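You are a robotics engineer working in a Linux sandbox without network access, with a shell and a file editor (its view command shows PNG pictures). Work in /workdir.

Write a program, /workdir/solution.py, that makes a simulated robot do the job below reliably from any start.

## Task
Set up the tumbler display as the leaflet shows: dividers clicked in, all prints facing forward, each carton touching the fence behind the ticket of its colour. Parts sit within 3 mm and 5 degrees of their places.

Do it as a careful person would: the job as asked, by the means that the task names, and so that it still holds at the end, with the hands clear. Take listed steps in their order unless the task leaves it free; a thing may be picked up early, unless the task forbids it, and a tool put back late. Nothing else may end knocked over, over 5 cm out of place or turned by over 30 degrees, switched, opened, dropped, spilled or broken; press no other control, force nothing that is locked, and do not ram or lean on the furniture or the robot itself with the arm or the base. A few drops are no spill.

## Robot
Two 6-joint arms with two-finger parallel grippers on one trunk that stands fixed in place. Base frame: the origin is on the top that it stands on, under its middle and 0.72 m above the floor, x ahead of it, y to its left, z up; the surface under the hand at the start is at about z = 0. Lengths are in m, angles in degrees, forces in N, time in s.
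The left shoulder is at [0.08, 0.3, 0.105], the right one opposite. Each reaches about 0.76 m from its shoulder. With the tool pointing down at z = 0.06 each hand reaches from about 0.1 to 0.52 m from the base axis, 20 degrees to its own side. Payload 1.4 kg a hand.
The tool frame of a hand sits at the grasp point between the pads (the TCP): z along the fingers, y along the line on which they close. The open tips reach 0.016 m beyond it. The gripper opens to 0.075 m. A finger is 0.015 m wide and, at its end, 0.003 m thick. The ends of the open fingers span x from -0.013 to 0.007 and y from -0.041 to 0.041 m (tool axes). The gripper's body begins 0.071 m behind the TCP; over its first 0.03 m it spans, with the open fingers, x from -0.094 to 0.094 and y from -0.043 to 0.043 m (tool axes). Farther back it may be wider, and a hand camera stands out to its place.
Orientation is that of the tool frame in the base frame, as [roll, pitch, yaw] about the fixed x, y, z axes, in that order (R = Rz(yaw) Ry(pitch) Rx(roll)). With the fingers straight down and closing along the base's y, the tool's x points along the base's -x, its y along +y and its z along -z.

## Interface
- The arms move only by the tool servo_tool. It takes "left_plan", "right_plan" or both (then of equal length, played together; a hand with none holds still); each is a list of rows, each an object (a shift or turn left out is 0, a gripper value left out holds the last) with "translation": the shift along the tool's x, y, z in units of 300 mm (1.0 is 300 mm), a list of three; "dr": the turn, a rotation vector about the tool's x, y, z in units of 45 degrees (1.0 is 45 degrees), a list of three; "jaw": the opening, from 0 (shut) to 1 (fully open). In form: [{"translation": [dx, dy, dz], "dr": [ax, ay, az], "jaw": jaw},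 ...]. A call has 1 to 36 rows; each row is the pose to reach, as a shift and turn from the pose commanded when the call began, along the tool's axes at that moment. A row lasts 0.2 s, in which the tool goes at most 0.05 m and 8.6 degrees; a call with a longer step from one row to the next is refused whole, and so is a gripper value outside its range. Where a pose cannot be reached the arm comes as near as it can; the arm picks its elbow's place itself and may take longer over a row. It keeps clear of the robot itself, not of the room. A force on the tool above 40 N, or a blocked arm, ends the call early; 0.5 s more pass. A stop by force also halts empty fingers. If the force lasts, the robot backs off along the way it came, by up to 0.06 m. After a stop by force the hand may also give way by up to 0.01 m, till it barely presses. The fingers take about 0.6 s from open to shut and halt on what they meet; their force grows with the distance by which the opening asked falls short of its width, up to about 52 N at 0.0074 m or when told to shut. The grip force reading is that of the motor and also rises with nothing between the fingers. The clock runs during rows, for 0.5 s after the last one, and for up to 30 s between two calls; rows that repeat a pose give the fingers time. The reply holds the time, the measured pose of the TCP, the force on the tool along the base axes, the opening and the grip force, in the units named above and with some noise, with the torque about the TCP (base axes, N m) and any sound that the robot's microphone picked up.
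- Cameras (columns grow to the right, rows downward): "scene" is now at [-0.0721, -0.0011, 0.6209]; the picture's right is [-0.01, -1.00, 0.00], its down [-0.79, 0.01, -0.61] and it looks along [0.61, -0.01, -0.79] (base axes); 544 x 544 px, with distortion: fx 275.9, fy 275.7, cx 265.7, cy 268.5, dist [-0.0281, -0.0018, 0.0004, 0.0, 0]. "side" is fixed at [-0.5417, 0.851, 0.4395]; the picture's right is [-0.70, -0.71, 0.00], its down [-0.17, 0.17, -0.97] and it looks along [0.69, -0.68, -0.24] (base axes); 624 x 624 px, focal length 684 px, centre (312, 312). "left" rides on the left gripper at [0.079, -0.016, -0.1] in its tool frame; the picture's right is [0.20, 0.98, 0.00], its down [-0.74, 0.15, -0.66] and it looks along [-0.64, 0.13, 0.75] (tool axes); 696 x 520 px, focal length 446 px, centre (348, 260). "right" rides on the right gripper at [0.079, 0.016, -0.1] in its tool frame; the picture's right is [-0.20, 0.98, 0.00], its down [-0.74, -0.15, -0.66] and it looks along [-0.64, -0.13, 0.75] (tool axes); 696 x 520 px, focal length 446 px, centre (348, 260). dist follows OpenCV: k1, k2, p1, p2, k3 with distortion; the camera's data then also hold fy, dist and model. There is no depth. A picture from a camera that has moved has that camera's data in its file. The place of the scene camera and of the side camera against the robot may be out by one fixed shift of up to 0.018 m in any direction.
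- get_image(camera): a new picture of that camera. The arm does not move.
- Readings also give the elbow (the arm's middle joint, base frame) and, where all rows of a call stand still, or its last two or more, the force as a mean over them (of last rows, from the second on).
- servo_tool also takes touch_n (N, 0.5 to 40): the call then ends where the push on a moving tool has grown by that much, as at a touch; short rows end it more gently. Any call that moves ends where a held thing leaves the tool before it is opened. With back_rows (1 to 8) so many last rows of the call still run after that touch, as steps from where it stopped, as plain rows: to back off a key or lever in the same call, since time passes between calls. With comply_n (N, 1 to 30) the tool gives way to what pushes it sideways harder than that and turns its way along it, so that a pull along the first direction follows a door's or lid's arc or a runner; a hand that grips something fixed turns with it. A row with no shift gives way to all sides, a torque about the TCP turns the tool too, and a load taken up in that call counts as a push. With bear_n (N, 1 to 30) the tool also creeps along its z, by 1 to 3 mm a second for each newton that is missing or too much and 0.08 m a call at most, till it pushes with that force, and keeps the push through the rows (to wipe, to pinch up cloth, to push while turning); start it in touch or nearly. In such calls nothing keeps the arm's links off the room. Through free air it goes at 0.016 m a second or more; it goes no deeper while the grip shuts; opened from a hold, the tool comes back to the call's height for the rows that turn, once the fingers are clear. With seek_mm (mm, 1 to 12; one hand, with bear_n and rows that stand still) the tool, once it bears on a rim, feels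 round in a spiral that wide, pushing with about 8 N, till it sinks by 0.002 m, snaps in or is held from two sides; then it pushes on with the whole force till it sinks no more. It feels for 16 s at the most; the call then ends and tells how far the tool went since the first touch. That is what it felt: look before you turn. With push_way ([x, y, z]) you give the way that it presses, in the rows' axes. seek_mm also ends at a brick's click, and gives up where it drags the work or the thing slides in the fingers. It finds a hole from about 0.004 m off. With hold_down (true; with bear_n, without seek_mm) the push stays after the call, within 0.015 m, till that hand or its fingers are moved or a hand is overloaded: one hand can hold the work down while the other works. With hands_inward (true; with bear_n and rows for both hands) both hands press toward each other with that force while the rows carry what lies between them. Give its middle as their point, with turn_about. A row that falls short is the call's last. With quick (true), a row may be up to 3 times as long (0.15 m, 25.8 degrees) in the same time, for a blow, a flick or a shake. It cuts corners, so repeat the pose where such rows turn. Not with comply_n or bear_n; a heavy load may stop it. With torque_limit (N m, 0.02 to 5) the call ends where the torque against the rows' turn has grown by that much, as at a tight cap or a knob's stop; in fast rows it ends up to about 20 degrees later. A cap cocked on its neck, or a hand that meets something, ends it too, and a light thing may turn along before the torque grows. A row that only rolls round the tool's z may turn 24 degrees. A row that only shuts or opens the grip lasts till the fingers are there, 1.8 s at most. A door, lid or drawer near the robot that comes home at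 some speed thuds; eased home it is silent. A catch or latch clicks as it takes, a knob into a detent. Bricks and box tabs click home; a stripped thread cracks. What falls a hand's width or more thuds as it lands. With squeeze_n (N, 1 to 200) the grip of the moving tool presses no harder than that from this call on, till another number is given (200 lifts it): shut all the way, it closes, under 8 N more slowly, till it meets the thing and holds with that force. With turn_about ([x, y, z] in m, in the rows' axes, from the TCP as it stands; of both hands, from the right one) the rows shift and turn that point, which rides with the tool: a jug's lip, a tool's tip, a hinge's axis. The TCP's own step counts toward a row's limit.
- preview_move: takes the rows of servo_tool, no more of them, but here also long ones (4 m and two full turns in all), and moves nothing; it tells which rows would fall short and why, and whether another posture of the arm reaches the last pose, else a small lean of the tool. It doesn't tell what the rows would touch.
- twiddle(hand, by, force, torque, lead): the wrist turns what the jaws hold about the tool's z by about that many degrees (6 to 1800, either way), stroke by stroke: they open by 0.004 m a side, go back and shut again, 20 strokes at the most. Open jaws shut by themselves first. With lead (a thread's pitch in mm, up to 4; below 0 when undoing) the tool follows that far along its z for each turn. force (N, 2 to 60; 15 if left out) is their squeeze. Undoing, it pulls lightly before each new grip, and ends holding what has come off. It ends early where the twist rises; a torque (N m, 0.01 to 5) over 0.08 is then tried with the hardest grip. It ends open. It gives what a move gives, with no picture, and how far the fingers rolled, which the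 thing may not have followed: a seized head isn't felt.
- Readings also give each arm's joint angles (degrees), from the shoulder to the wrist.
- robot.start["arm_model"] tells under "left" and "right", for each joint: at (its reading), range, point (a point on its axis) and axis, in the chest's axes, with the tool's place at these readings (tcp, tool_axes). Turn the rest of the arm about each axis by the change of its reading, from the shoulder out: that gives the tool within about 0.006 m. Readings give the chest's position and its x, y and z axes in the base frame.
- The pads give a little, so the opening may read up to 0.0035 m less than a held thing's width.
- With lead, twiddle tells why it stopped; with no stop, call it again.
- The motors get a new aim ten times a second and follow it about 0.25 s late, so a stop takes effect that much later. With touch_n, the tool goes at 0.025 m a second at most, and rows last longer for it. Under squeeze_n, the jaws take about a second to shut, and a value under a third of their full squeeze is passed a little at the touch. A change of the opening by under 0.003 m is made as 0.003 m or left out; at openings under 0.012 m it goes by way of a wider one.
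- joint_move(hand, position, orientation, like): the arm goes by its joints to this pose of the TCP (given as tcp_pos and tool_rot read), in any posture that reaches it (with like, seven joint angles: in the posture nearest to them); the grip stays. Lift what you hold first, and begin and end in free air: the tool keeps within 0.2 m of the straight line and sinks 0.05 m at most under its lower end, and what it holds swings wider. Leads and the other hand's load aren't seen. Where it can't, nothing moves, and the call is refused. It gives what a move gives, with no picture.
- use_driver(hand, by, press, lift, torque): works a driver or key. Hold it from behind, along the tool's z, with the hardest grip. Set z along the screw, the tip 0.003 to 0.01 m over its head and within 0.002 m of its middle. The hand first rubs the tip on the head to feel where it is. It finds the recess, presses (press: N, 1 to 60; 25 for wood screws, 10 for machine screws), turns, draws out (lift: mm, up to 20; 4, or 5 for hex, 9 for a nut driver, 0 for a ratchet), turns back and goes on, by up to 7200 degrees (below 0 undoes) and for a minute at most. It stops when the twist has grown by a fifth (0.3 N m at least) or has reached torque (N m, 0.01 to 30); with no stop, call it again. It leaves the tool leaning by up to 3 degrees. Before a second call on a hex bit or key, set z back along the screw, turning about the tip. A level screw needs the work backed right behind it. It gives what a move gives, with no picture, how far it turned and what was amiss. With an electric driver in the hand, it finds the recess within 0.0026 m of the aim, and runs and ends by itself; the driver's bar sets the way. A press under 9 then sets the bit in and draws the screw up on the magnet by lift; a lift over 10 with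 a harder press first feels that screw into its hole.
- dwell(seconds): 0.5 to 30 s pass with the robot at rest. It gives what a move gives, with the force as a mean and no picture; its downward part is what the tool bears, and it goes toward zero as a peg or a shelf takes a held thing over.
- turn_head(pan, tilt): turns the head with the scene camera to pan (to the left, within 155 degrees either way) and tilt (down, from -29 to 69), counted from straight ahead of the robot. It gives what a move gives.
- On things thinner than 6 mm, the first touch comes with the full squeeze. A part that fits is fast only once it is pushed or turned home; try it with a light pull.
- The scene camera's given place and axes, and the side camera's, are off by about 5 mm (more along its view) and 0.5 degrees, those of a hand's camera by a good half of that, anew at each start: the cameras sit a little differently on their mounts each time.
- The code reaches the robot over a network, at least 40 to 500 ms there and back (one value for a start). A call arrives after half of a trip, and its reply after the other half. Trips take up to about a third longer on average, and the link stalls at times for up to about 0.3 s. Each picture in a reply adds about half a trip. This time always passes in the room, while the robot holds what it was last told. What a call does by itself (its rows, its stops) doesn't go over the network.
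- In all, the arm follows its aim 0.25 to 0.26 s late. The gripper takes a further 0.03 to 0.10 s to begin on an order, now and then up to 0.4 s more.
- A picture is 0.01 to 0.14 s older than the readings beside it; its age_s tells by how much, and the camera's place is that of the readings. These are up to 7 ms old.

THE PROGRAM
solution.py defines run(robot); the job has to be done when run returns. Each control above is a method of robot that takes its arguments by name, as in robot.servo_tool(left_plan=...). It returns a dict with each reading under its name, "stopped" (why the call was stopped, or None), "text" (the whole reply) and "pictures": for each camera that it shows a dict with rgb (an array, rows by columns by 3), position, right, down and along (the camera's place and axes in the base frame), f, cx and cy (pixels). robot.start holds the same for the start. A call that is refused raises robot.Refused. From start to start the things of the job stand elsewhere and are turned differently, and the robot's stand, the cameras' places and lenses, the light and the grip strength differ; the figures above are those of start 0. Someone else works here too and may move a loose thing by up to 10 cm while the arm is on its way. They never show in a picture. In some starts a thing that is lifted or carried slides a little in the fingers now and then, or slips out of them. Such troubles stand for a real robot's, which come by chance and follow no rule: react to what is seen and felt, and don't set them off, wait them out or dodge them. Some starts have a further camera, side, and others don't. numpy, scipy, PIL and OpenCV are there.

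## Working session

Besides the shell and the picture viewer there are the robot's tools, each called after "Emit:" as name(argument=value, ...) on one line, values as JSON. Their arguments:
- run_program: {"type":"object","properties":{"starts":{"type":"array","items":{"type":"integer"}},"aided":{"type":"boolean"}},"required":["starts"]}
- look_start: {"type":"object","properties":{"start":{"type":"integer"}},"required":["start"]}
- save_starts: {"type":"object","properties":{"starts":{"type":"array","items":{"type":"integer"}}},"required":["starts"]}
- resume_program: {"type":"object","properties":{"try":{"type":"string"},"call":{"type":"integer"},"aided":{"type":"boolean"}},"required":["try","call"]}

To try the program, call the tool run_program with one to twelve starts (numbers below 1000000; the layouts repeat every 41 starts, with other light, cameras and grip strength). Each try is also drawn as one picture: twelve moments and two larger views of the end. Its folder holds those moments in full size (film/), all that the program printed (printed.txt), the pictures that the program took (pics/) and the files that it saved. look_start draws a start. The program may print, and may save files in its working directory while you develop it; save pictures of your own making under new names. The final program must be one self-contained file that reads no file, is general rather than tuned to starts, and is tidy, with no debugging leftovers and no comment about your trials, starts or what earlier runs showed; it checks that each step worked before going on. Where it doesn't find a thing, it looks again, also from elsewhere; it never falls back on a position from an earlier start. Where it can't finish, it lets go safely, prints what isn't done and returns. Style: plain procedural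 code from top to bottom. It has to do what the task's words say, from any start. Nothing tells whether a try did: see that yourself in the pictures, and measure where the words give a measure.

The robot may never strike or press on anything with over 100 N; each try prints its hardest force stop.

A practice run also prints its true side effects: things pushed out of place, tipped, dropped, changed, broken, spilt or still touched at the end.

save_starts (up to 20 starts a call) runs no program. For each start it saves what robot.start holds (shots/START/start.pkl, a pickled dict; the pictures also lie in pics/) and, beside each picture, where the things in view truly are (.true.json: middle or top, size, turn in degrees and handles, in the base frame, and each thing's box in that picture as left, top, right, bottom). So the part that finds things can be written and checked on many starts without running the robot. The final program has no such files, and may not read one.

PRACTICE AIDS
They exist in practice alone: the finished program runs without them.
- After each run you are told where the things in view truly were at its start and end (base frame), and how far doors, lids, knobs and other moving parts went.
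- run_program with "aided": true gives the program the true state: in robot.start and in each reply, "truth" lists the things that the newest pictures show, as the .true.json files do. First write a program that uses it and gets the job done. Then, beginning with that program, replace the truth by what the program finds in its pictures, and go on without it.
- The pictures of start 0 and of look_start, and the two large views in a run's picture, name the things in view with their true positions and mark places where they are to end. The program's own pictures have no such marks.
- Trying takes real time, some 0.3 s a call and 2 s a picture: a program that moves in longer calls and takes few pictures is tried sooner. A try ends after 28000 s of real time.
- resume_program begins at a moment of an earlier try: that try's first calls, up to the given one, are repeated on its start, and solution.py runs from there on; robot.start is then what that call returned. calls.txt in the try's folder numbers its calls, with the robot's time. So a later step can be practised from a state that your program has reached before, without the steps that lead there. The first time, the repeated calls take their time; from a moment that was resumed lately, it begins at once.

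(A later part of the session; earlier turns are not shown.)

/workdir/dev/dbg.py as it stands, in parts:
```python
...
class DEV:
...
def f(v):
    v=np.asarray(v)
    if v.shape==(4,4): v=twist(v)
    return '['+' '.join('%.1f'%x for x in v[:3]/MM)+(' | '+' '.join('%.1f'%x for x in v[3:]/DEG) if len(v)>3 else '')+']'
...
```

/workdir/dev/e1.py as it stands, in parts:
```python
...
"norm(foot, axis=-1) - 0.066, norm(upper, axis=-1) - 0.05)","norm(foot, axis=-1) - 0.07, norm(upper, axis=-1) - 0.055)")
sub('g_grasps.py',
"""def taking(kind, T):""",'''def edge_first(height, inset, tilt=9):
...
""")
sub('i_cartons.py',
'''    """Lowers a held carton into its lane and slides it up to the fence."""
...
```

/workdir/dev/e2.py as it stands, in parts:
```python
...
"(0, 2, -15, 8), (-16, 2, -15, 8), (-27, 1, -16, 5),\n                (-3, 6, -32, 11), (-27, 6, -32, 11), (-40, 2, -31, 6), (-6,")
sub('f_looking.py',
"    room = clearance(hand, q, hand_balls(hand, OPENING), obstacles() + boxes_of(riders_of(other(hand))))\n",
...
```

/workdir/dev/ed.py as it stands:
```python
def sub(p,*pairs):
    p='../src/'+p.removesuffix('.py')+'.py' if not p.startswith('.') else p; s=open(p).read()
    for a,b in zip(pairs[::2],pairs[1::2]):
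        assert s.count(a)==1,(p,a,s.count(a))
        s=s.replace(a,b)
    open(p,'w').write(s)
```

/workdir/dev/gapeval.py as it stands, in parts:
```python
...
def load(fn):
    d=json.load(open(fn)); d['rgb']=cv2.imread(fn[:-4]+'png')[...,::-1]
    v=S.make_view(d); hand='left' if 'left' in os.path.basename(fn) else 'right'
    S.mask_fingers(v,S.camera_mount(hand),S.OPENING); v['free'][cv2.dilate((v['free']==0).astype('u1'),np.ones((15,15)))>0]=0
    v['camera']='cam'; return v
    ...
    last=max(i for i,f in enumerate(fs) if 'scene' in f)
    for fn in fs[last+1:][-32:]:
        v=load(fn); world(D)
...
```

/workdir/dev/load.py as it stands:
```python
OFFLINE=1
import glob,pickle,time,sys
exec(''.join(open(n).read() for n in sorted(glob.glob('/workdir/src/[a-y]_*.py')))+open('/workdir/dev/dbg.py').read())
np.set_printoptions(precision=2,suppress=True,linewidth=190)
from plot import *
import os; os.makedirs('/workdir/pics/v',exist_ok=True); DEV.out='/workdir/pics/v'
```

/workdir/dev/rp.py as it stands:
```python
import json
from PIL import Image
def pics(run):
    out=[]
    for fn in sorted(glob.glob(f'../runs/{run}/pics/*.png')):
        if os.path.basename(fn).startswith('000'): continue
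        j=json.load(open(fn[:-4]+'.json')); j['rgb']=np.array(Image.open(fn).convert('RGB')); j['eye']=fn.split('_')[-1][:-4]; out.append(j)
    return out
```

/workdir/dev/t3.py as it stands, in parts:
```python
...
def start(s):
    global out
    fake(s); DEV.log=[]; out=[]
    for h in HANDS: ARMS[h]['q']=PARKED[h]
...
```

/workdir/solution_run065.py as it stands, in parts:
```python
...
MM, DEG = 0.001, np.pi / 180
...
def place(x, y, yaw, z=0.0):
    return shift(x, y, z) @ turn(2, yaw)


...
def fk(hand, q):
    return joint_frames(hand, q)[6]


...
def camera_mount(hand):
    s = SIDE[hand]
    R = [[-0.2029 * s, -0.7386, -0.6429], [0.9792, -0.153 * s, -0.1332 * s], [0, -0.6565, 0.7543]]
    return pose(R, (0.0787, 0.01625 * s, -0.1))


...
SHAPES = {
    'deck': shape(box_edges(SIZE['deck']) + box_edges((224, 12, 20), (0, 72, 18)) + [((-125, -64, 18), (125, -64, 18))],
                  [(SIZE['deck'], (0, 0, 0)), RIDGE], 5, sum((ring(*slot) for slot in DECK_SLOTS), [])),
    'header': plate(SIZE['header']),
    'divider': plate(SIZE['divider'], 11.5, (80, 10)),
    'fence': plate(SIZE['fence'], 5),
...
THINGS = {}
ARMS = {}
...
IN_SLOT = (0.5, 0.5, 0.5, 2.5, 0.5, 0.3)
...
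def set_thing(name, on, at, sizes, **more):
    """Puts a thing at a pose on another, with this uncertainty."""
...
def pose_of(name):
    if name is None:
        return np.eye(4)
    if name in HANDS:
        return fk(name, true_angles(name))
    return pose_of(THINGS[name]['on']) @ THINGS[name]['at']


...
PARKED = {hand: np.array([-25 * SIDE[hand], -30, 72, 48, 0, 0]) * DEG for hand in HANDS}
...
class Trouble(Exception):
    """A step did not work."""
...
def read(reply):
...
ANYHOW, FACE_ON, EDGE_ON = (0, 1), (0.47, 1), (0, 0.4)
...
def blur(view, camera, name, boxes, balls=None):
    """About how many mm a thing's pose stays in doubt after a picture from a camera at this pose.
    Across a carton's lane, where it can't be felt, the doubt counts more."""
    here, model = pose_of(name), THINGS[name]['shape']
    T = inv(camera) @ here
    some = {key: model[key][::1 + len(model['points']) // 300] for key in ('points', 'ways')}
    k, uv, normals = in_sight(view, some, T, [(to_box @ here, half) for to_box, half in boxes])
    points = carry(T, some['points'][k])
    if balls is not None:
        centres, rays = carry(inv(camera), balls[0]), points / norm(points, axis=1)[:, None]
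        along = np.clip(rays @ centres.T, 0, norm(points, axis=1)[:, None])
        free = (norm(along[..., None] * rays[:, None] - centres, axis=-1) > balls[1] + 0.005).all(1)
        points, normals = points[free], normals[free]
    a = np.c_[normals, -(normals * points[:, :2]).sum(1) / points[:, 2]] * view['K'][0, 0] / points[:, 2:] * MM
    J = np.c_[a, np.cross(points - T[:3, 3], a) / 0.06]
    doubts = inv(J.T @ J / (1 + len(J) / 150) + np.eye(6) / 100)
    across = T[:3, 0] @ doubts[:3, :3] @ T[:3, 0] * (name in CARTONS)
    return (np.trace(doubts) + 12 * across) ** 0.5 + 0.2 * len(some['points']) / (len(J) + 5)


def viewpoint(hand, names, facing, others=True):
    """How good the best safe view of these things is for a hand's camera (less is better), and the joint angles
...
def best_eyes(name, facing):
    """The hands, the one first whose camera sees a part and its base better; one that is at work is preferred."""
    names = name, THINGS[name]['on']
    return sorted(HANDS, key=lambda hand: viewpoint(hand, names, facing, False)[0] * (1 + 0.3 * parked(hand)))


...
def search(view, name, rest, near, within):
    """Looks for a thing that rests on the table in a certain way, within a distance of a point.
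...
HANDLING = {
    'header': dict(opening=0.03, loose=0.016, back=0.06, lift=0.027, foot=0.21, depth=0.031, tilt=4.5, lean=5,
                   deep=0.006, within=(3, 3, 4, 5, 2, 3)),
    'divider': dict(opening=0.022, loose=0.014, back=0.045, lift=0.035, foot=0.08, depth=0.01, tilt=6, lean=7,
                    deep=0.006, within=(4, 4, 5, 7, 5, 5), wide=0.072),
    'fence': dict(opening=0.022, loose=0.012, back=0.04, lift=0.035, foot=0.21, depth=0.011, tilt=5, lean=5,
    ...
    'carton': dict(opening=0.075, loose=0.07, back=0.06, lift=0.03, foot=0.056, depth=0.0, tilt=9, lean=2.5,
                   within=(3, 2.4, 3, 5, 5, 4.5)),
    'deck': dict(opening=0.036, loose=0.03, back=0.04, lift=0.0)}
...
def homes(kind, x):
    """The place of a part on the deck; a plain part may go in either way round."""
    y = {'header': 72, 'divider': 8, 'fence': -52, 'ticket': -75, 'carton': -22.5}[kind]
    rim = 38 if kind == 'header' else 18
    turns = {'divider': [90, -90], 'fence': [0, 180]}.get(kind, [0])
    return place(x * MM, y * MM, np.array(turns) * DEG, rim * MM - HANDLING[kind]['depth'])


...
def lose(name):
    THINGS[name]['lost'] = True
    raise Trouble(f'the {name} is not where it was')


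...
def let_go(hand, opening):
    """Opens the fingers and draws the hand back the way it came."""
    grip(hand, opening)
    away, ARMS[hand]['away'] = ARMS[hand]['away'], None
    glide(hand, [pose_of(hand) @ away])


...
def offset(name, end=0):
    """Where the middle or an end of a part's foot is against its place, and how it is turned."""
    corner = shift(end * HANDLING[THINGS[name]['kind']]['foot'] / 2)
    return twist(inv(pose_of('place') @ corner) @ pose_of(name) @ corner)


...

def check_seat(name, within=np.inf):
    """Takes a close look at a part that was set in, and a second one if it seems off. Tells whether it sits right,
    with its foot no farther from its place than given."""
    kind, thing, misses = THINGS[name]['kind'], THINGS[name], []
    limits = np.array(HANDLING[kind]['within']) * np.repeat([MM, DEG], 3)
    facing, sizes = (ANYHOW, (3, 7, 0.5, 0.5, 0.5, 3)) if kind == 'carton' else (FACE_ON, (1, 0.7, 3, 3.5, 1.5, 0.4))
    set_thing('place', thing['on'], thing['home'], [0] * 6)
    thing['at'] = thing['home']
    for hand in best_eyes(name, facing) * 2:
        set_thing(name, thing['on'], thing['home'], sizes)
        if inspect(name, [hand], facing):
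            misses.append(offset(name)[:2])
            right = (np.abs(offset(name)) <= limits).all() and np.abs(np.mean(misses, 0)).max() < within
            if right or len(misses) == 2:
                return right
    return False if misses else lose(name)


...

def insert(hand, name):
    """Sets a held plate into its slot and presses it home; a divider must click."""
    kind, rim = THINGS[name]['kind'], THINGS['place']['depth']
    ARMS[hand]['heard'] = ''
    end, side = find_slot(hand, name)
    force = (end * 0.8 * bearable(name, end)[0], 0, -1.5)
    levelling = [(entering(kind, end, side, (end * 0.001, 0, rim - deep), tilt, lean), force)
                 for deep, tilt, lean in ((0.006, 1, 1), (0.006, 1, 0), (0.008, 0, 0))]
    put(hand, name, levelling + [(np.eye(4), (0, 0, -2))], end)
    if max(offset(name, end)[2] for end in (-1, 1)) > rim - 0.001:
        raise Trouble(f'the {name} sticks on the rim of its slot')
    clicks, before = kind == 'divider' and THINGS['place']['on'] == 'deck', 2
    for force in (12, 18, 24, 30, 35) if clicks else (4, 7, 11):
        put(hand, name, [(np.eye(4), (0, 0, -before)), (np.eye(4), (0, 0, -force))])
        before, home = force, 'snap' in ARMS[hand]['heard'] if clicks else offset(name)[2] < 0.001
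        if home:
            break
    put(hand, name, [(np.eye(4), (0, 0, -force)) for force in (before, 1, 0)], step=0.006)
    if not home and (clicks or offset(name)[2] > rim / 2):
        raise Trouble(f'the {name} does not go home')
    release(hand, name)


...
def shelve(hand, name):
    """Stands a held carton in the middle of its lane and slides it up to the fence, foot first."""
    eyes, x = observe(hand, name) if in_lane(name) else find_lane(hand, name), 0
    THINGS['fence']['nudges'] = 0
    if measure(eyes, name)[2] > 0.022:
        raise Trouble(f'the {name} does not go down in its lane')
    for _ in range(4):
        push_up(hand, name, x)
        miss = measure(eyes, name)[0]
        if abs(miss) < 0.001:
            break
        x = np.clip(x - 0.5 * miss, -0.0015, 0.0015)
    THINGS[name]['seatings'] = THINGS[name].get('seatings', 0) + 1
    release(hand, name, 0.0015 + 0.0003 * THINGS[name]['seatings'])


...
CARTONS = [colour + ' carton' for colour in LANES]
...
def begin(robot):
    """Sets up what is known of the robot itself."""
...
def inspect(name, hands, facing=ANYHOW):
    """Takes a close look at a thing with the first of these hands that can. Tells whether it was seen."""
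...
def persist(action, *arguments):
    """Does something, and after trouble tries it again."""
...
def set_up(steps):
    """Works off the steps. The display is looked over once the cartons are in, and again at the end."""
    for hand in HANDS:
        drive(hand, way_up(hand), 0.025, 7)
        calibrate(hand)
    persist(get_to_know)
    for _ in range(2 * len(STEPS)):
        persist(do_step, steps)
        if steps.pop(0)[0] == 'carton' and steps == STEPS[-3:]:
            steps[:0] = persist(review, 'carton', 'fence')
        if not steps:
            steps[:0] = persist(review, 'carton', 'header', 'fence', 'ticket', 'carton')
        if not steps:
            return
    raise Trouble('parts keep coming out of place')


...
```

```bash
cd /workdir/dev; cat dbg.py | head -130; cat replay.py | head -70; cat build.py
```

```text
import os,pickle,time
class DEV:
    n=0; last=None; im=None; log=[]; out='.'; quiet=False; truth=None
    def draw(im,view,model,T,boxes,col,scale=1):
        k,uv,n=in_sight(view,model,T,boxes)
        for u in uv: cv2.circle(im,tuple((((u+.5)*scale-.5)*16).astype(int)),12,col,-1,cv2.LINE_AA,4)
    def image(view,scale=1):
        im=np.clip(view['rgb'][...,::-1],0,255).astype('u1').copy()
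        return cv2.resize(im,None,fx=scale,fy=scale,interpolation=cv2.INTER_CUBIC)
    def located(view,name,m,T0,T1,boxes,share,seen,z,found):
        if view['rgb'] is not DEV.last: DEV.last=view['rgb']; DEV.n+=1; DEV.im=DEV.image(view); DEV.row=0
        if not found: DEV.draw(DEV.im,view,m,T0,boxes,(255,0,255))
        DEV.draw(DEV.im,view,m,T1,boxes,(0,255,0) if found else (0,0,255)); DEV.row+=1
        cv2.putText(DEV.im,f'{DEV.n} {name} {share:.2f} {seen} z{norm(z):.1f}',(4,len(DEV.im)-16*DEV.row+10),0,.5,(0,255,255),1,cv2.LINE_AA)
        cv2.imwrite(f'{DEV.out}/v{DEV.n:03d}.jpg',DEV.im)
        v=twist(inv(T0)@T1)
        if not DEV.quiet: print(f'    v{DEV.n} {view["camera"][:5]} {name} {"ok" if found else "MISS"} {share:.2f}/{seen} z={norm(z):.1f}',f(v))
def f(v):
    v=np.asarray(v)
    if v.shape==(4,4): v=twist(v)
    return '['+' '.join('%.1f'%x for x in v[:3]/MM)+(' | '+' '.join('%.1f'%x for x in v[3:]/DEG) if len(v)>3 else '')+']'
def g(v,k=1): return '['+' '.join('%.*f'%(k,x) for x in np.ravel(v))+']'
def _sent(hand,part,opening,options,reply):
    DEV.log.append(('move',hand,np.vstack([ARMS[hand]['aim'],part]),ARMS[hand]['q'],opening,options,{k:v for k,v in reply.items() if k!='truth'}))
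    if reply.get('truth'): DEV.truth=reply['truth']
DEV.sent=_sent
DEV.say=lambda *a:print(*a,flush=True)
def _true(x):
    return place(*x['centre'][:2],x['yaw']*DEG+(np.pi/2 if 'divider' in x['name'] else 0),x['centre'][2])
def _check(name):
    tr=WORLD['robot'].truth if hasattr(WORLD['robot'],'truth') else None
    if not tr: return
    D=[x for x in tr if 'deck' in x['name']]; k=THINGS[name]['kind']; c=pose_of(name)@shift(z=SIZE[k][2]/2e3)
    X=[x for x in tr if k in x['name']]
    if not D or not X: return
    x=min(X,key=lambda x:norm(x['centre']-c[:3,3])); D=place(*D[0]['centre'][:2],D[0]['yaw']*DEG)
    print('  TRUE',name,'in deck',f((inv(D)@_true(x))[:3,3]),'believed',f((inv(pose_of('deck'))@c)[:3,3]),'tilt',x['tilt'],'yaw',round(np.degrees(yaw_of(inv(D)@_true(x)))),x['foot_top_z'])
DEV.check=_check
def _end():
    tr=WORLD['robot'].get_image(camera='scene').get('truth') or []
    D=[place(*x['centre'][:2],x['yaw']*DEG) for x in tr if 'deck' in x['name']]
    for x in tr if D else []: print('END',x['name'],f((inv(D[0])@_true(x))[:3,3]),'tilt',x['tilt'],'yaw',round(np.degrees(yaw_of(inv(D[0])@_true(x)))))
DEV.end=_end
DEV.trail=[]; DEV.placed={}
def _felt(way,start,held):
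    k=int(np.abs(way).argmax()); t=np.array(DEV.trail); DEV.trail=[]
    print('  feel',g(way,0),'from',f(start),'to',f(t[-1,:3]*MM),'held' if held else 'free',len(t))
    print('    trail',' '.join('%.1f%s/%.1f'%(r[k],'' if k==2 else ',%.1f'%r[2],r[3]) for r in t))
DEV.felt=_felt
def _moved(tr):
    D=[place(*x['centre'][:2],x['yaw']*DEG) for x in tr if 'deck' in x['name']]
    for x in tr if D else []:
        p=(inv(D[0])@_true(x))[:3,3]/MM; z=[v for k,v in (('carton',81),('ticket',26),('fence',25),('divider',36)) if k in x['name']]
        if z and abs(p[0])<110 and abs(p[1])<86 and abs(p[2]-z[0])<2:
            key=(x['name'],round(p[0]/33)); v=np.r_[p[:2],x['tilt']]; old=DEV.placed.get(key)
            if old is None or (np.abs(v-old)>(2.4,2.2,2.5)).any():
                if old is not None: print('  MOVED',key,g(old),'->',g(v),'v',DEV.n)
                DEV.placed[key]=v
class Spy:
    def __init__(s,r): s.r=r; s.truth=r.start.get('truth'); s.start=r.start; s.Refused=r.Refused
    def __getattr__(s,k):
        def call(**kw):
            r=getattr(s.r,k)(**kw)
            DEV.pics+=k=='get_image'
            if k=='get_image' and r.get('truth'): s.truth=r['truth']; _moved(s.truth)
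            return r
        return call
def setup_truth(robot):
    begin(robot if isinstance(robot,Spy) else Spy(robot))
    add_truth(robot.start['truth'])
def add_truth(tr):
    O={}
    for x in tr: O.setdefault(x['name'],[]).append(place(*x['centre'][:2],x['yaw']*DEG))
    def add(n,k,on,T,s):
        if n not in THINGS: set_thing(n,on,T,s,kind=k,shape=SHAPES[k])
    F=(4,4,.1,.02,.02,1)
    if 'display deck' in O: add('deck','deck',None,O['display deck'][0],F)
    if 'header board' in O:
        H=O['header board'][0]; add('header rack','header rack',None,H,F); add('header','header','header rack',shift(z=.005),IN_SLOT); add('fence','fence','header rack',shift(0,-.046,.005),IN_SLOT)
        add('divider rack','divider rack',None,H@place(.03,-.174,np.pi/2),F)
        for i in range(4): add(f'divider {i+1}','divider','divider rack',shift(0,.04*i-.06,.006),IN_SLOT)
        add('ticket rack','ticket rack',None,H@shift(.58,-.214),F)
        for c,x in (('blue',-.062),('yellow',0),('pink',.062)): add(f'ticket {round(x/.062)+2}','ticket','ticket rack',shift(x,0,.005),IN_SLOT); THINGS[f'ticket {round(x/.062)+2}']['colour']=c
    for i,T in enumerate(O.get('little tumbler carton',[])): add(list(LANES)[i]+' carton','carton',None,T,F); THINGS[list(LANES)[i]+' carton'].update(colour=list(LANES)[i],votes=np.array([1.,0,0,0]))
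    if 'leaflet' in O and 'leaflet' not in THINGS: set_thing('leaflet',None,O['leaflet'][0]@shift(0,-.094)@LEAFLET_LEAN,(4,4,4,1,1,1),kind='leaflet',shape=SHAPES['leaflet'])
def run(robot):
    import traceback,sys
    old=sys.stdout; sys.stdout=open('out.txt','w',buffering=1)
    try: run2(Spy(robot)); DEV.end()
    except Exception: traceback.print_exc(file=sys.stdout); print('CRASH'); old.write(traceback.format_exc()[-200:])
    finally: pickle.dump(DEV.log,open('log.pkl','wb')); sys.stdout=old
DEV.pics=0; DEV.ring=[]; DEV.troubles=0
def snapshot():
    import copy
    return copy.deepcopy(({n:{k:v for k,v in t.items() if k!='shape'} for n,t in THINGS.items()},{h:dict(a,heard='') for h,a in ARMS.items()},WORLD['errors'],DEV.pics,DEV.n))
def restore(s):
    import copy
    T,A,WORLD['errors'],DEV.pics,DEV.n=copy.deepcopy(s); THINGS.clear(); THINGS.update(T); ARMS.update(A)
    for h in HANDS:
        if h+' base' not in THINGS: set_thing(h+' base',None,shift(*MOUNT[h]),[0]*6)
        BASE[h]=pose_of(h+' base')[:3,3]
    for n,t in THINGS.items(): t['shape']=SHAPES.get(t['kind'] or n) if 'fingers' not in n else finger_shape(n.split()[0],.075)
_take_view=take_view
def take_view(eye):
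    DEV.ring=DEV.ring[-11:]+[(eye,snapshot())]
    return _take_view(eye)
def _trouble(self,*a):
    Exception.__init__(self,*a)
    if 'OFFLINE' in globals(): return
    import traceback
    DEV.troubles+=1; print('RAISE',DEV.troubles,*a,'@',' '.join(x.name for x in traceback.extract_stack()[-7:-1]),'call',len(DEV.log)+DEV.pics)
    if DEV.troubles<12: pickle.dump(DEV.ring+[('now',snapshot())],open(f'trouble{DEV.troubles}.pkl','wb'))
Trouble.__init__=_trouble

def doubt_between(name, on, T):
    A = outward(inv(T)) @ (errors_of(name) - errors_of(on))
    return A @ WORLD['errors'] @ A.T
REPLAY=1
exec(open('load.py').read()); exec(open('rp.py').read())
def replay(run,each=None,show=False):
    ops=pickle.load(open(f'../runs/{run}/ops.pkl','rb')); fs=[n for n in sorted(glob.glob(f'../runs/{run}/pics/*.png'),key=lambda n:int(os.path.basename(n).split('_')[0])) if not os.path.basename(n).startswith('000')]
    class R:
        k=0
        def get_image(s,camera):
            fn=fs[s.k]; s.k+=1; assert fn.endswith(camera+'.png'),(fn,camera)
            j=json.load(open(fn[:-4]+'.json')); j['rgb']=np.array(Image.open(fn).convert('RGB')); return {'pictures':{camera:j}}
    THINGS.clear(); WORLD['errors']=np.zeros((0,0)); WORLD['robot']=r=R(); errs=[]; DEV.n=0
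    for h in HANDS:
        ARMS[h]=dict(bias=np.zeros(6),slot=new_slot(),q=PARKED[h],seen=PARKED[h],width=.075); WORLD['errors'][ARMS[h]['slot'],ARMS[h]['slot']]=np.diag(JOINT_ERRORS**2)
    for op in ops:
        if op[0]=='check':
            _,name,tr=op; D=[x for x in tr if 'deck' in x['name']]; k=THINGS[name]['kind']; c=pose_of(name)@shift(z=SIZE[k][2]/2e3); X=[x for x in tr if k in x['name']]
            if D and X:
                x=min(X,key=lambda x:norm(x['centre']-c[:3,3])); e=(inv(pose_of('deck'))@c)[:3,3]-(inv(place(*D[0]['centre'][:2],D[0]['yaw']*DEG))@_true(x))[:3,3]; errs.append((name,DEV.n,e))
                if show: print('  ERR',name,f(e))
            continue
        fn,a,k,arms,r.k=op
        for h,(q,w) in arms.items(): ARMS[h].update(q=q,width=w)
        if fn=='set_thing' and k.get('kind') in SHAPES: k=dict(k,shape=SHAPES[k['kind']])
        if each: each(fn,a)
        globals()[fn](*a,**k)
    return errs
def summary(errs):
    by={}
    for n,v,e in errs: by.setdefault(n,[]).append(norm(e)/MM)
    return ' '.join('%s %.1f/%.1f'%(n[:3]+n[-1],np.mean(v),max(v)) for n,v in by.items())
if __name__=='__main__':
    for run in sys.argv[1:]:
        if len(sys.argv)>2: DEV.located=lambda *a:None
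        t=time.time(); print(run,summary(replay(run,show=len(sys.argv)==2)),'%.0fs'%(time.time()-t),flush=True)
import glob,sys,re
src=''.join(open(n).read()+'\n' for n in sorted(glob.glob('/workdir/src/[a-z]_*.py')))
args=sys.argv[1:]
if args==['final']:
    src=''.join(l for l in src.splitlines(True) if not l.rstrip().endswith('#D'))
    src=re.sub(r'\n+(# -----)',r'\n\n\n\1',src); src=re.sub(r'\n{2,}(def |class )',r'\n\n\n\1',src).rstrip()+'\n'
else:
    src+='\nrun2=run\n'+open('/workdir/dev/dbg.py').read()+''.join(open(a).read() for a in args)
open('/workdir/solution.py','w').write(src)
compile(src,'solution.py','exec')
```

```bash
cd /workdir; ls runs/055_start3009/pics | sed -n 1,14p; grep -n -i "deck" runs/055_start3009/out.txt | grep -v "v[0-9]* \(left\|right\|scene\)\|TRUE\|watch\|offlook" | cut -c1-200 | head -20; sed -n 1718,1746p runs/055_start3009/out.txt | cut -c1-180
```

```text
7:  find deck False [0.80 0.80 0.80] [225.5 -117.8 0.0 | 0.0 0.0 -22.3]
182:  deck ease [0.00 0.00 0.00 0.00 0.00 0.00 0.00 0.00 0.00 0.00 0.00 0.00] 0.0
186:DRAG left deck [0.0 72.0 38.0 | 0.0 157.5 0.0] 7 of 7 [246.2 -114.8 -0.0 | -0.0 0.0 -22.2] [306.2 -94.8 0.0 | -0.0 -0.0 -92.2]
209:DRAG right deck [0.0 72.0 38.0 | -178.5 0.0 23.5] 4 of 4 [251.2 -122.8 -0.0 | -0.0 -0.0 -55.0] [306.2 -94.8 0.0 | -0.0 -0.0 -92.2]
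247:  deck ease [0.60 0.60 0.60 0.60 0.00 0.00 0.00 0.00 0.00 0.00 0.00 0.00] 0.4444444444444444
249:DRAG right deck [0.0 72.0 38.0 | -180.0 0.0 0.0] 1 of 1 [302.5 -111.5 -0.0 | -0.0 -0.0 -93.7] [282.5 -91.5 0.0 | -0.0 -0.0 -93.7]
281:  deck ease [0.67 0.67 0.67 0.67 0.08 0.08 0.08 0.08 0.08 0.00 0.00 0.00] 0.501608705927085
364:  deck ease [1.00 0.99 0.92 0.08 0.08 0.08 0.08 0.08 0.00 0.00 0.00] 0.48466177738983635
423:  deck ease [0.99 0.88 0.06 0.06 0.06 0.06 0.06 0.00 0.00 0.00] 0.45922652924174495
484:  deck ease [0.88 0.05 0.05 0.05 0.05 0.05 0.00 0.00 0.00] 0.428146178238892
542:  deck ease [0.04 0.04 0.04 0.04 0.04 0.00 0.00 0.00] 0.14796089540635346
627:  deck ease [0.41 0.41 0.41 0.41 0.41 0.15 0.01 0.00] 0.5210219262286137
682:  deck ease [0.64 0.64 0.64 0.44 0.00 0.00 0.00] 0.5234548353860863
736:  deck ease [1.00 1.00 0.44 0.08 0.00 0.00] 0.5187478301397287
804:  deck ease [1.00 0.44 0.08 0.00 0.00] 0.489916861256852
902:  deck ease [1.00 0.45 0.12 0.00 0.00] 0.4965746419391983
963:  deck ease [0.47 0.17 0.03 0.00] 0.4735606299094724
1141:  deck ease [0.09 0.00 0.00] 0.18559753363027232
1282:  deck ease [0.56 0.56 0.06] 0.7143758847183536
1305:  deck ease [0.59 0.59 0.20] 0.8395889670571819
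    v478 right ticket 3 ok 0.83/49 z=0.8 [-0.1 0.4 -0.6 | -0.2 0.0 0.1]
  seat yellow carton [2.2 2.3 -0.2 | -0.2 0.5 1.6]
  TRUE yellow carton in deck [-63.8 -21.1 81.0] believed [-63.3 -20.0 80.3] tilt 0 yaw 1 [0.018, 0.143]
    watch left ('pink carton', 'deck') 80 [5.27 7.68 8.05]
    watch right ('pink carton', 'deck') 80 [4.89 4.97 5.24]
    watch right ('pink carton', 'deck') 168 [3.91 4.00 4.02]
    travel right 1 gap [52 54 47 82 54] [29.9] [-2 -46 123 79 -23 97] [0] room [30]
    v479 right deck ok 0.65/276 z=1.0 [-2.6 -3.7 -3.6 | -0.3 0.2 -0.1]
    v479 right pink carton ok 0.90/166 z=1.8 [1.9 5.5 0.1 | -0.6 0.4 2.8]
    v479 right yellow carton ok 0.91/136 z=1.8 [-0.8 -0.3 -0.4 | -0.2 0.1 0.1]
    v479 right blue carton MISS 0.20/152 z=0.9 [0.1 0.0 0.0 | 0.1 0.1 -0.0]
    v479 right ticket 1 ok 0.84/49 z=0.8 [-0.2 0.1 -0.4 | -0.7 -0.2 -0.0]
    v479 right ticket 2 ok 0.84/50 z=0.8 [0.0 0.0 -0.1 | -0.2 0.0 0.0]
    v479 right ticket 3 ok 0.85/71 z=0.8 [0.2 0.2 -0.1 | 0.1 -0.0 -0.1]
  seat pink carton [2.0 5.5 0.1 | -0.4 0.3 2.8]
  TRUE pink carton in deck [1.6 -17.1 81.0] believed [2.3 -16.5 80.6] tilt 0 yaw 3 [0.018, 0.143]
    travel right 0 gap [53 65 69 64 52] [51.9] [-25 -30 72 48 0 0] [0] room [57]
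    watch left ('pink carton', 'deck') 200 [3.82 6.37 6.89]
    travel left 0 gap [52 123 122 110 41] [40.8] [-48 39 34 79 22 -105] [0] room [41]
    v480 left  deck ok 0.62/218 z=0.3 [-0.5 -0.5 -1.4 | 0.0 -0.1 -0.1]
    v480 left  pink carton ok 0.88/190 z=1.5 [1.6 6.4 0.1 | 0.3 -0.2 2.8]
    v480 left  yellow carton ok 0.86/73 z=2.2 [-0.2 -0.4 -0.1 | 0.1 -0.5 0.1]
    v480 left  blue carton MISS 0.16/190 z=1.6 [0.2 -0.1 0.1 | 0.2 0.2 0.0]
    v480 left  ticket 1 ok 0.90/70 z=0.9 [0.2 -0.1 -0.3 | -0.3 -0.0 0.1]
    v480 left  ticket 2 ok 0.88/42 z=0.4 [-0.1 0.1 -0.0 | 0.1 0.0 0.0]
    v480 left  ticket 3 ok 0.97/23 z=0.7 [-0.0 0.1 -0.2 | -0.1 -0.1 0.0]
  seat pink carton [1.8 6.5 0.0 | 0.0 0.2 2.7]
  TRUE pink carton in deck [1.6 -17.1 81.0] believed [2.0 -16.1 80.5] tilt 0 yaw 3 [0.018, 0.143]
    watch left ('blue carton', 'deck') 80 [10.73 12.42 13.63]ls: cannot access 'runs/055_start3009/pics': No such file or directory
```

```bash
cd /workdir/dev; cat > /tmp/st3.py <<'E'
import re,glob,numpy as np,sys
sys.path.insert(0,'/workdir/dev'); from gapeval import S,inv
L={'yellow':-66,'pink':0,'blue':66}
rows=[]
num=r'(-?[\d.]+)'
for p in sorted(glob.glob('/workdir/runs/0[3-6]*/out.txt')):
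    lines=open(p).read().splitlines(); D=None; q={}; hand=None; share=None
    for i,l in enumerate(lines):
        if l.startswith('DRAG') or l.startswith('  find deck'):
            v=[float(x) for x in re.findall(num,l[l.rindex('['):])]
            if len(v)==6: D=S.place(v[0]/1e3,v[1]/1e3,np.radians(v[5]))
        m=re.match(r'    travel (\w+) \d+ gap \[.*?\] \[.*?\] \[(.*?)\]',l)
        if m: q[m[1]]=np.radians([float(x) for x in m[2].split()])
        m=re.match(r'    v\d+ (left|right) +deck (ok|MISS) (\S+)/(\d+) z=(\S+)',l)
        if m: hand=m[1]; share=(m[2]=='ok',float(m[3]),int(m[4]),float(m[5]))
        m=re.match(r'  seat (\w+) carton \[(\S+) (\S+) \S+ \| \S+ \S+ (\S+)\]',l)
        if m and i+1<len(lines) and D is not None:
            t=re.match(r'  TRUE \w+ carton in deck \[(\S+) (\S+) (\S+)\]',lines[i+1])
            if t:
                C=(inv(D)@S.fk(hand,q[hand])@S.camera_mount(hand))[:3,3]*1e3-(L[m[1]],-22,80)
                rows.append((int(p[14:17]),L[m[1]],float(t[1])-L[m[1]],float(t[2])+22.5,float(m[2]),float(m[3]),float(m[4]),*C,*share))
a=np.array(rows); a=a[(a[:,3]<5)&(abs(a[:,2])<5)]; print(len(a))
sq=-a[:,8]/np.linalg.norm(a[:,7:10],axis=1); ey=a[:,5]-a[:,3]; ex=a[:,4]-a[:,2]
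def show(k,lab): print(lab,k.sum(),'y',np.percentile(ey[k],[2,10,25,50,75,90,98]).round(1),'x',np.percentile(abs(ex[k]),[50,75,90,98]).round(1))
for lo,hi in ((-1,0),(0,.15),(.15,.3),(.3,.45),(.45,.6),(.6,.75),(.75,1)): show((sq>=lo)&(sq<hi),(lo,hi))
for lo,hi in ((0,.5),(.5,.58),(.58,.64),(.64,.7),(.7,.76),(.76,1)): show((a[:,11]>=lo)&(a[:,11]<hi),('share',lo,hi))
show(a[:,10]==0,'deck miss')
E
python3 /tmp/st3.py
```

```text
Traceback (most recent call last):
  File "/tmp/st3.py", line 10, in <module>
    v=[float(x) for x in re.findall(num,l[l.rindex('['):])]
                                          ~~~~~~~~^^^^^
ValueError: substring not found
```

```bash
cd /workdir/dev; sed -i "s/if l.startswith('DRAG') or l.startswith('  find deck'):/if (l.startswith('DRAG') or l.startswith('  find deck')) and '[' in l:/; s/^def show(k,lab): print/def show(k,lab): k.any() and print/" /tmp/st3.py; python3 /tmp/st3.py
```

```text
517
(-1, 0) 87 y [-2.1 -1.1 -0.7 -0.3  0.2  0.6  1.7] x [0.6 1.  1.6 2.8]
(0, 0.15) 61 y [-2.2 -0.8 -0.5  0.1  0.6  1.2  2.8] x [0.4 0.8 1.2 1.5]
(0.15, 0.3) 161 y [-1.4 -0.8 -0.4  0.1  0.6  1.1  1.7] x [0.6 1.  1.5 2.8]
(0.3, 0.45) 71 y [-1.3 -0.5 -0.2  0.3  1.   1.5  1.9] x [0.4 0.8 1.2 2.7]
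(0.45, 0.6) 32 y [-0.5 -0.2  0.2  0.4  1.1  1.6  2.6] x [0.6 0.8 1.2 1.9]
(0.6, 0.75) 46 y [-1.8  0.1  0.4  1.   1.4  2.2  6.4] x [0.5 0.8 1.1 2.3]
(0.75, 1) 59 y [-1.2 -0.6 -0.   0.7  1.5  2.9  4.2] x [0.5 0.7 1.2 4.3]
('share', 0.5, 0.58) 22 y [-3.8 -1.2 -0.6  0.3  1.2  2.3  3.5] x [0.7 1.2 1.5 1.9]
('share', 0.58, 0.64) 58 y [-1.6 -0.9 -0.4  0.1  0.7  1.1  2.4] x [0.5 1.  1.7 4.3]
('share', 0.64, 0.7) 123 y [-2.  -1.2 -0.5  0.1  0.8  1.3  2.5] x [0.4 1.  1.5 2.8]
('share', 0.7, 0.76) 146 y [-1.4 -0.7 -0.3  0.2  0.8  1.5  3.4] x [0.5 0.8 1.2 3. ]
('share', 0.76, 1) 168 y [-1.  -0.4 -0.2  0.3  0.9  1.5  2.6] x [0.6 0.9 1.2 2.1]
deck miss 14 y [-2.  -1.1 -0.7 -0.5  0.5  1.3  2.9] x [0.8 1.3 1.7 1.9]
```

```bash
cd /workdir/dev; ls ../runs/065_start3021/pics | grep png | sort -n | awk -F_ '$1>380 && $1<875' | tr '\n' ' ' | sed 's/.png//g'; python3 - <<'E'
import re
s=open('gapeval.py').read()
s=s.replace("for fn in fs[last+1:][-32:]:","lo,hi=map(int,os.environ.get('RNG','0,0').split(','))\n    for fn in [f for f in fs if lo<=int(os.path.basename(f).split('_')[0])<=hi and 'scene' not in f and json.load(open(f))['position'][2]>.24] if hi else fs[last+1:][-32:]:")
open('gapeval.py','w').write(s)
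E
RNG=540,830 python3 gapeval.py /tmp/g3.pkl 065_start3021
```

```text
384_right 385_scene 389_left 391_left 393_left 397_left 399_left 403_right 404_left 406_right 407_left 440_right 441_scene 443_right 444_scene 446_right 448_right 450_right 454_right 456_right 457_scene 462_right 463_scene 467_left 469_left 471_left 475_left 477_left 481_right 482_left 484_right 486_left 500_right 501_left 517_right 518_left 525_left 526_scene 529_right 530_scene 532_right 534_right 536_right 540_right 542_right 543_scene 548_right 549_scene 552_right 554_right 556_right 560_right 562_right 565_left 566_right 568_left 569_right 582_left 583_right 604_left 605_right 610_left 611_scene 612_scene 616_right 618_right 620_right 624_right 626_right 627_scene 632_right 633_scene 636_right 638_right 640_right 644_right 646_right 649_left 650_right 652_left 653_right 666_left 667_right 689_left 690_right 711_left 712_right 718_left 719_scene 721_left 725_right 728_left 730_left 732_left 735_left 737_left 740_left 742_left 753_left 755_left 757_left 758_scene 762_right 764_right 768_right 770_right 773_left 774_right 776_left 777_right 813_right 816_right 819_right 822_right 825_right 828_right 831_right 834_right 837_right 840_right 843_right 846_right 850_right 853_right 856_right 859_right 862_right 864_right 869_left 870_scene 873_right 3021 565_left    [ -79 -342  260]  -0.2   0.4  0.4 (0.5 1.4) |             -              |             -             
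3021 568_left    [ -79 -342  261]  -0.1   0.2  0.3 (0.5 1.3) |             -              |             -             
3021 582_left    [ -79 -342  260]  -0.3   1.2  0.7 (0.5 1.4) |             -              |             -             
3021 604_left    [ -79 -343  259]  -0.3   0.4  0.5 (0.5 1.3) |   0.3  -1.2 -0.5 (0.6 1.5) |             -             
3021 610_left    [ -34 -250  253]  -0.1   1.4  1.1 (0.3 1.6) |   0.3   0.2 -0.2 (0.4 0.9) |             -             
3021 649_left    [  40 -319  321]   0.1   1.3 -0.4 (2.0 3.4) |   0.6   0.4  1.0 (0.4 1.2) |             -             
3021 652_left    [  39 -320  321]  -0.1   1.3 -0.5 (2.0 3.4) |   0.5   0.7  0.8 (0.4 1.2) |             -             
3021 666_left    [  39 -323  318]   0.0   0.9 -0.3 (2.0 3.4) |   0.4   0.7  1.1 (0.4 1.2) |   0.2  10.9 -0.1 (0.4 1.4)
3021 689_left    [  39 -321  321]  -0.0   1.4 -0.5 (2.0 3.4) |   0.9   0.8  0.6 (0.4 1.3) |  -0.4  -1.4  1.3 (0.4 1.2)
3021 711_left    [  39 -322  319]  -0.0   1.1 -0.4 (2.0 3.4) |   0.8   0.9  0.7 (0.4 1.2) |   0.7  -0.4  0.6 (0.4 1.2)
3021 721_left    [ -21 -243  247]  -0.5   2.6  0.1 (0.4 0.9) |   0.4   0.2  0.2 (0.5 1.5) |  -1.4   0.2  1.8 (1.1 1.5)
3021 725_right   [ 48 -59 341]  -0.3   2.1  1.2 (1.1 0.4) |   1.0   0.4  0.3 (0.5 0.4) |   0.8   4.3 -0.6 (1.3 1.4)
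3021 728_left    [ 31 -97 393]  -0.2   0.4  1.0 (0.9 0.6) |   1.2   0.7  0.5 (0.5 0.8) |   1.1   1.9 -0.2 (0.5 0.6)
3021 730_left    [ 102 -221  251]   0.1   0.7  0.0 (2.7 2.5) |   0.5  -0.3  1.0 (1.3 1.5) |   0.6   1.4 -0.4 (0.3 0.7)
3021 732_left    [ -30 -217  264]  -0.1   0.2  1.4 (0.3 0.8) |   0.4  -0.8 -0.5 (0.3 0.9) |   1.0   1.4  0.6 (1.0 1.1)
3021 753_left    [  52 -190  271]             -              |   0.2   5.9 -0.5 (0.5 1.4) |   0.4   4.1 -0.4 (0.5 0.7)
3021 755_left    [-24 -97 374]  -2.3   7.3 -0.4 (0.6 0.8) |  -1.5   7.7 -0.3 (0.7 0.7) |   1.8   6.9  0.4 (0.9 0.7)
3021 757_left    [ -24 -149  341]  -0.7   3.5 -0.1 (0.4 0.7) |   0.0   3.2  0.2 (0.5 0.7) |   0.9   4.0 -0.2 (1.0 1.1)
3021 773_left    [-285 -316  382]   2.6  10.3  0.2 (1.0 1.4) |   3.4  11.1  0.1 (1.5 1.6) |             -             
3021 776_left    [-277 -318  368]   0.4   4.0  0.6 (1.0 1.4) |             -              |             -             
```

```bash
cd /workdir; cat > /tmp/st4.py <<'E'
import re,glob,numpy as np
n=0
for p in sorted(glob.glob('runs/0[3-6]*/out.txt')):
    ctx=''; out=[]; lines=open(p).read().splitlines()
    for i,l in enumerate(lines):
        if re.match('NUDGE|PLAN|DRAG|TURN|PUT',l): ctx=' '.join(l.split()[:3])
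        if l.startswith('NUDGE fence'):
            t=[x for x in lines[i:i+70] if 'TRUE fence' in x]
            if t: m=[re.search(r'deck \[\S+ (\S+) .*tilt (\d+)',x) for x in t[:2]]; out.append('N('+' '.join('%.1f/%s'%(float(x[1])+52,x[2]) for x in m)+')')
        if 'MOVED' in l and 'carton' in l and 'carton' not in ctx:
            m=re.search(r', (-?\d)\) \[(\S+) (\S+) \S+\] -> \[(\S+) (\S+)',l); out.append('[%s: c%s y %.1f>%.1f]'%(ctx,m[1],float(m[3])+22.5,float(m[5])+22.5))
        if l.startswith('REVIEW carton [\''): out.append('REDO'+l[13:].replace(' carton',''))
    if out: print(p[5:-8],*out)
E
python3 /tmp/st4.py | cut -c1-330
```

```text
031_start258 N(-1.4/5 -1.4/3) N(-1.4/5 -0.5/0)
031_start259 N(-1.2/5 -0.5/0)
031_start260 N(-0.8/5 0.2/0)
031_start263 [DRAG left header: c-2 y 0.6>3.0] [DRAG left header: c0 y -0.8>1.6] [DRAG left header: c-2 y 3.0>7.1] [DRAG left header: c-2 y 7.1>10.7] [DRAG left header: c0 y 1.6>3.8] REDO ['pink'] REDO ['yellow'] N(-1.4/5 -0.4/0) N(-1.4/5 -0.4/0)
031_start264 N(-0.5/5 0.4/0)
035_start266 N(-0.9/5 0.4/0) N(-0.9/5 0.4/0)
035_start267 N(-1.0/5 -1.0/4)
035_start268 N(-0.6/5 0.1/0)
035_start269 N(-1.0/5 -0.2/0)
035_start270 N(-0.8/5 -0.8/5) N(-0.8/5 0.2/0) [DRAG right header: c-2 y -0.5>3.7] [DRAG right header: c0 y 0.3>2.7] [DRAG left header: c-2 y 3.7>6.2] [DRAG left header: c2 y 1.1>-0.2] [DRAG left header: c2 y -0.2>2.9] REDO ['yellow', 'blue'] N(-0.5/5 0.8/2) REDO ['blue'] REDO ['pink']
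035_start271 N(-1.1/5 -1.1/4) N(-1.1/4 -1.1/3) [DRAG left header: c2 y 0.4>4.1] [DRAG left header: c0 y -0.6>2.3] [DRAG left header: c2 y 4.1>6.6] REDO ['pink', 'blue'] N(-0.7/5 0.7/0)
036_start272 N(-0.7/5 0.7/0)
036_start273 N(-0.6/5 -0.6/1)
036_start274 N(-1.0/5 -1.0/4) N(-1.0/4 -0.3/0) [PLAN ticket 2: c-2 y 1.3>8.4] REDO ['yellow'] N(-1.0/5 -0.3/0)
036_start275 N(-1.9/5 0.1/0)
036_start276 N(-0.8/5 -0.2/0)
036_start277 N(-1.2/5 -0.4/0) REDO ['yellow']
039_start262 N(-0.6/5 -0.6/5) N(-0.6/5 -0.6/5) N(-0.6/5 -0.6/0) [DRAG right header: c0 y -0.6>2.1] [DRAG right header: c2 y -2.0>0.5] [DRAG right header: c-2 y 1.8>4.3]
039_start278 N(-0.7/5 -0.7/3)
039_start279 N(-1.0/5 -1.0/0)
039_start280 N(-0.6/5 -0.6/2)
043_start262 N(-0.3/5 -0.3/1) [DRAG right header: c-2 y 1.1>-1.8] [DRAG right header: c-2 y -1.8>0.4] REDO ['blue'] N(-0.5/5 -0.5/0) [NUDGE fence right: c2 y -2.0>0.9]
043_start281 REDO ['pink'] N(-0.3/1 0.6/0) [NUDGE fence left: c2 y -2.0>0.6] [NUDGE fence left: c-2 y -1.7>0.5]
043_start283 N(-1.8/5 -0.8/3)
043_start284 N(-1.8/5 -0.5/0)
051_start253 N(-0.9/5 0.4/0) [NUDGE fence left: c2 y -2.9>-0.2] [PLAN ticket 1: c0 y 0.2>3.2] REDO ['pink'] N(-0.9/5 -0.5/0)
051_start285 N(-1.2/5 -0.2/0)
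051_start286 N(-1.0/5 0.4/0) REDO ['blue'] N(-1.0/5 0.4/0)
052_start285 [DRAG left header: c2 y -0.2>2.2] [DRAG left header: c-2 y -0.5>-0.2] [DRAG right header: c2 y 2.2>4.9] [DRAG right header: c0 y 0.4>2.6] [DRAG left header: c-2 y -0.2>2.1] [DRAG right header: c2 y 4.9>7.4]
054_start3005 N(-0.9/5 -0.9/5) N(-0.9/5 0.3/0) [NUDGE fence left: c0 y -1.8>0.7] [NUDGE fence left: c2 y -1.2>1.5]
054_start3007 N(-1.0/5 -0.2/0)
054_start3008 N(-1.2/5 -0.2/0)
055_start285 N(-1.0/5 -1.0/1)
055_start3009 N(-0.6/5 -0.6/0) [DRAG left header: c2 y -1.5>1.1] [DRAG left header: c-2 y -1.8>0.7] [DRAG left header: c0 y -1.4>1.0] [DRAG right header: c2 y 1.1>3.9] [DRAG right header: c-2 y 0.7>-0.2] [DRAG right header: c2 y 3.9>8.3] [DRAG right header: c2 y 8.3>10.7] [DRAG left header: c0 y 1.0>3.8] [DRAG left header: c2 y 
056_start2999 REDO ['pink'] N(-1.1/5 -0.5/1) [DRAG right header: c-2 y -0.2>0.2] [DRAG right header: c2 y -1.6>0.1] [DRAG right header: c0 y -1.5>0.8] [DRAG left header: c-2 y 0.2>1.3]
056_start3009 REDO ['blue'] N(-1.0/5 0.4/0) [DRAG right header: c-2 y -1.5>2.2] [DRAG right header: c2 y -0.8>0.3] [DRAG right header: c-2 y 2.2>5.7] [DRAG right header: c0 y -0.1>2.3] [DRAG right header: c-2 y 5.7>10.2] [DRAG right header: c-2 y 10.2>13.1] [DRAG right header: c0 y 2.3>4.8] [DRAG right header: c-2 y 13.1>15.5] [
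063_start2999 [DRAG left header: c-2 y 2.3>4.8] [DRAG left header: c0 y 1.2>1.7] [DRAG left header: c2 y 0.4>0.6] [DRAG left header: c-2 y 4.8>1.2] [DRAG left header: c0 y 1.7>-1.3] [DRAG left header: c0 y -1.3>1.3] [DRAG left header: c2 y 0.6>3.7]
```

```bash
cd /workdir/dev; python3 - <<'E'
from ed import sub
s=open('../src/h_parts.py').read()
a=s.index('def check_seat'); b=s.index('def insert(hand')
s=s[:a]+'''def check_seat(name, margins=0):
    """Takes a close look at a part that was set in, and more while it seems off. Tells whether it sits right, with
    these margins (mm and degrees). A carton is judged by the middle one of the looks, and less strictly each time."""
    kind, thing, misses = THINGS[name]['kind'], THINGS[name], []
    limits = (np.array(HANDLING[kind]['within']) + 0.3 * thing.get('seatings', 0) - margins) * np.repeat([MM, DEG], 3)
    facing, sizes, looks = FACE_ON, (1, 0.7, 3, 3.5, 1.5, 0.4), 2
    if kind == 'carton':
        facing, sizes, looks = ANYHOW, (3, 7, 0.5, 0.5, 0.5, 3), 3
    set_thing('place', thing['on'], thing['home'], [0] * 6)
    thing['at'] = thing['home']
    for hand in best_eyes(name, facing) * looks:
        set_thing(name, thing['on'], thing['home'], sizes)
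        if inspect(name, [hand], facing):
            DEV.say('  seat', name, f(offset(name)))  #D
            DEV.check(name)  #D
            misses.append(offset(name))
            right = (np.abs(np.median(misses, 0) if kind == 'carton' else misses[-1]) <= limits).all()
            if right or len(misses) == looks:
                return right
    return False if misses else lose(name)


def release(hand, name, margins=0):
    """Lets a part go in its place and checks that it sits there."""
    set_thing(name, THINGS['place']['on'], THINGS[name]['home'], IN_SLOT)
    let_go(hand, HANDLING[THINGS[name]['kind']]['loose'])
    if not check_seat(name, margins):
        raise Trouble(f'the {name} does not sit right')


'''+s[b:]
open('../src/h_parts.py','w').write(s)
sub('i_cartons', "release(hand, name, 0.0015 + 0.0003 * THINGS[name]['seatings'])", "release(hand, name, (1.2, 0.3, 0, 0, 0, 0))")
sub('g_grasps', "within=(3, 2.4, 3, 5, 5, 4.5)", "within=(2.7, 1.5, 3, 5, 5, 4)")
sub('f_looking', '''    Across a carton's lane, where it can't be felt, the doubt counts more."""''', '''    For a carton the doubt across its lane counts more and, once it stands there, that along it too."""''',
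'''    across = T[:3, 0] @ doubts[:3, :3] @ T[:3, 0] * (name in CARTONS)
    return (np.trace(doubts) + 12 * across) ** 0.5''', '''    across, along, _ = np.diag(T[:3, :3].T @ doubts[:3, :3] @ T[:3, :3]) * (name in CARTONS)
    weighed = np.trace(doubts) + 12 * (across + along * (THINGS[name]['on'] == 'deck'))
    return weighed ** 0.5''')
sub('z_run', "persist(review, 'carton', 'fence')", "persist(review, 'fence', 'carton')")
E
python3 build.py final; cat > /tmp/vp.py <<'E'
import sys,pickle,numpy as np,importlib.util,glob
from numpy.linalg import inv
for fn in ('solution_run065.py','solution.py'):
    spec=importlib.util.spec_from_file_location('S','/workdir/'+fn); S=importlib.util.module_from_spec(spec); spec.loader.exec_module(S)
    class R: start=pickle.load(open(sorted(glob.glob('/workdir/shots/*/start.pkl'))[0],'rb')); Refused=KeyError
    S.begin(R)
    for h in S.HANDS: S.ARMS[h]['q']=S.PARKED[h].copy()
    print(fn)
    for x,y,w in [(323,-257,-90),(293,-138,-75),(337,7,-139),(312,22,-141),(342,24,-130)]:
        D=S.place(x/1e3,y/1e3,np.radians(w)); S.set_thing('deck',None,D,[0]*6,kind='deck',shape=S.SHAPES['deck'])
        for kind,xx in S.STEPS:
            n=f'{kind}{xx}' if kind!='carton' else S.CARTONS[xx//66+1]; S.set_thing(n,'deck',S.homes(kind,xx)[0],[0]*6,kind=kind,shape=S.SHAPES[kind])
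        o=[]
        for n in S.CARTONS:
            for h in S.HANDS:
                c,q=S.viewpoint(h,(n,'deck'),S.ANYHOW)
                if q is None: o.append('   -     '); continue
                C=(inv(S.pose_of(n))@S.fk(h,q)@S.camera_mount(h))[:3,3]-(0,0,.06); o.append('%4.1f/%5.2f'%(c,-C[1]/np.linalg.norm(C)))
        print(*o,sep='  ')
E
python3 /tmp/vp.py
```

```text
solution_run065.py
 5.1/ 0.51   3.7/ 0.30   8.1/ 0.22   3.5/ 0.30  12.1/ 0.20   3.2/ 0.24
 5.0/ 0.06   4.0/ 0.69   6.6/ 0.26   3.8/ 0.24  10.4/-0.27   3.1/ 0.28
 4.2/ 0.70   4.8/ 0.06   3.9/ 0.81   5.3/-0.39   4.2/ 0.47   4.2/ 0.50
 4.3/ 0.66   4.8/ 0.23   3.5/ 0.63   4.8/ 0.24   3.7/ 0.17   4.2/ 0.32
 3.8/ 0.94   6.1/-0.00   4.4/ 0.84   4.4/ 0.67   4.2/ 0.78   4.3/-0.31
solution.py
 5.4/ 0.17   4.6/ 0.19   8.3/ 0.22   3.7/ 0.11  12.4/ 0.20   3.9/ 0.24
 5.2/ 0.06   4.6/ 0.20   7.1/ 0.21   4.6/ 0.24  10.8/-0.27   4.1/ 0.28
 5.2/ 0.31   5.9/-0.40   5.5/ 0.35   5.8/-0.39   5.3/ 0.43   4.6/-0.31
 5.8/ 0.34   5.7/ 0.23   5.1/ 0.63   5.9/ 0.24   4.5/ 0.23   4.6/ 0.13
 5.0/ 0.23   6.7/-0.00   5.5/ 0.28   5.9/ 0.13   4.8/ 0.20   4.5/ 0.12
```

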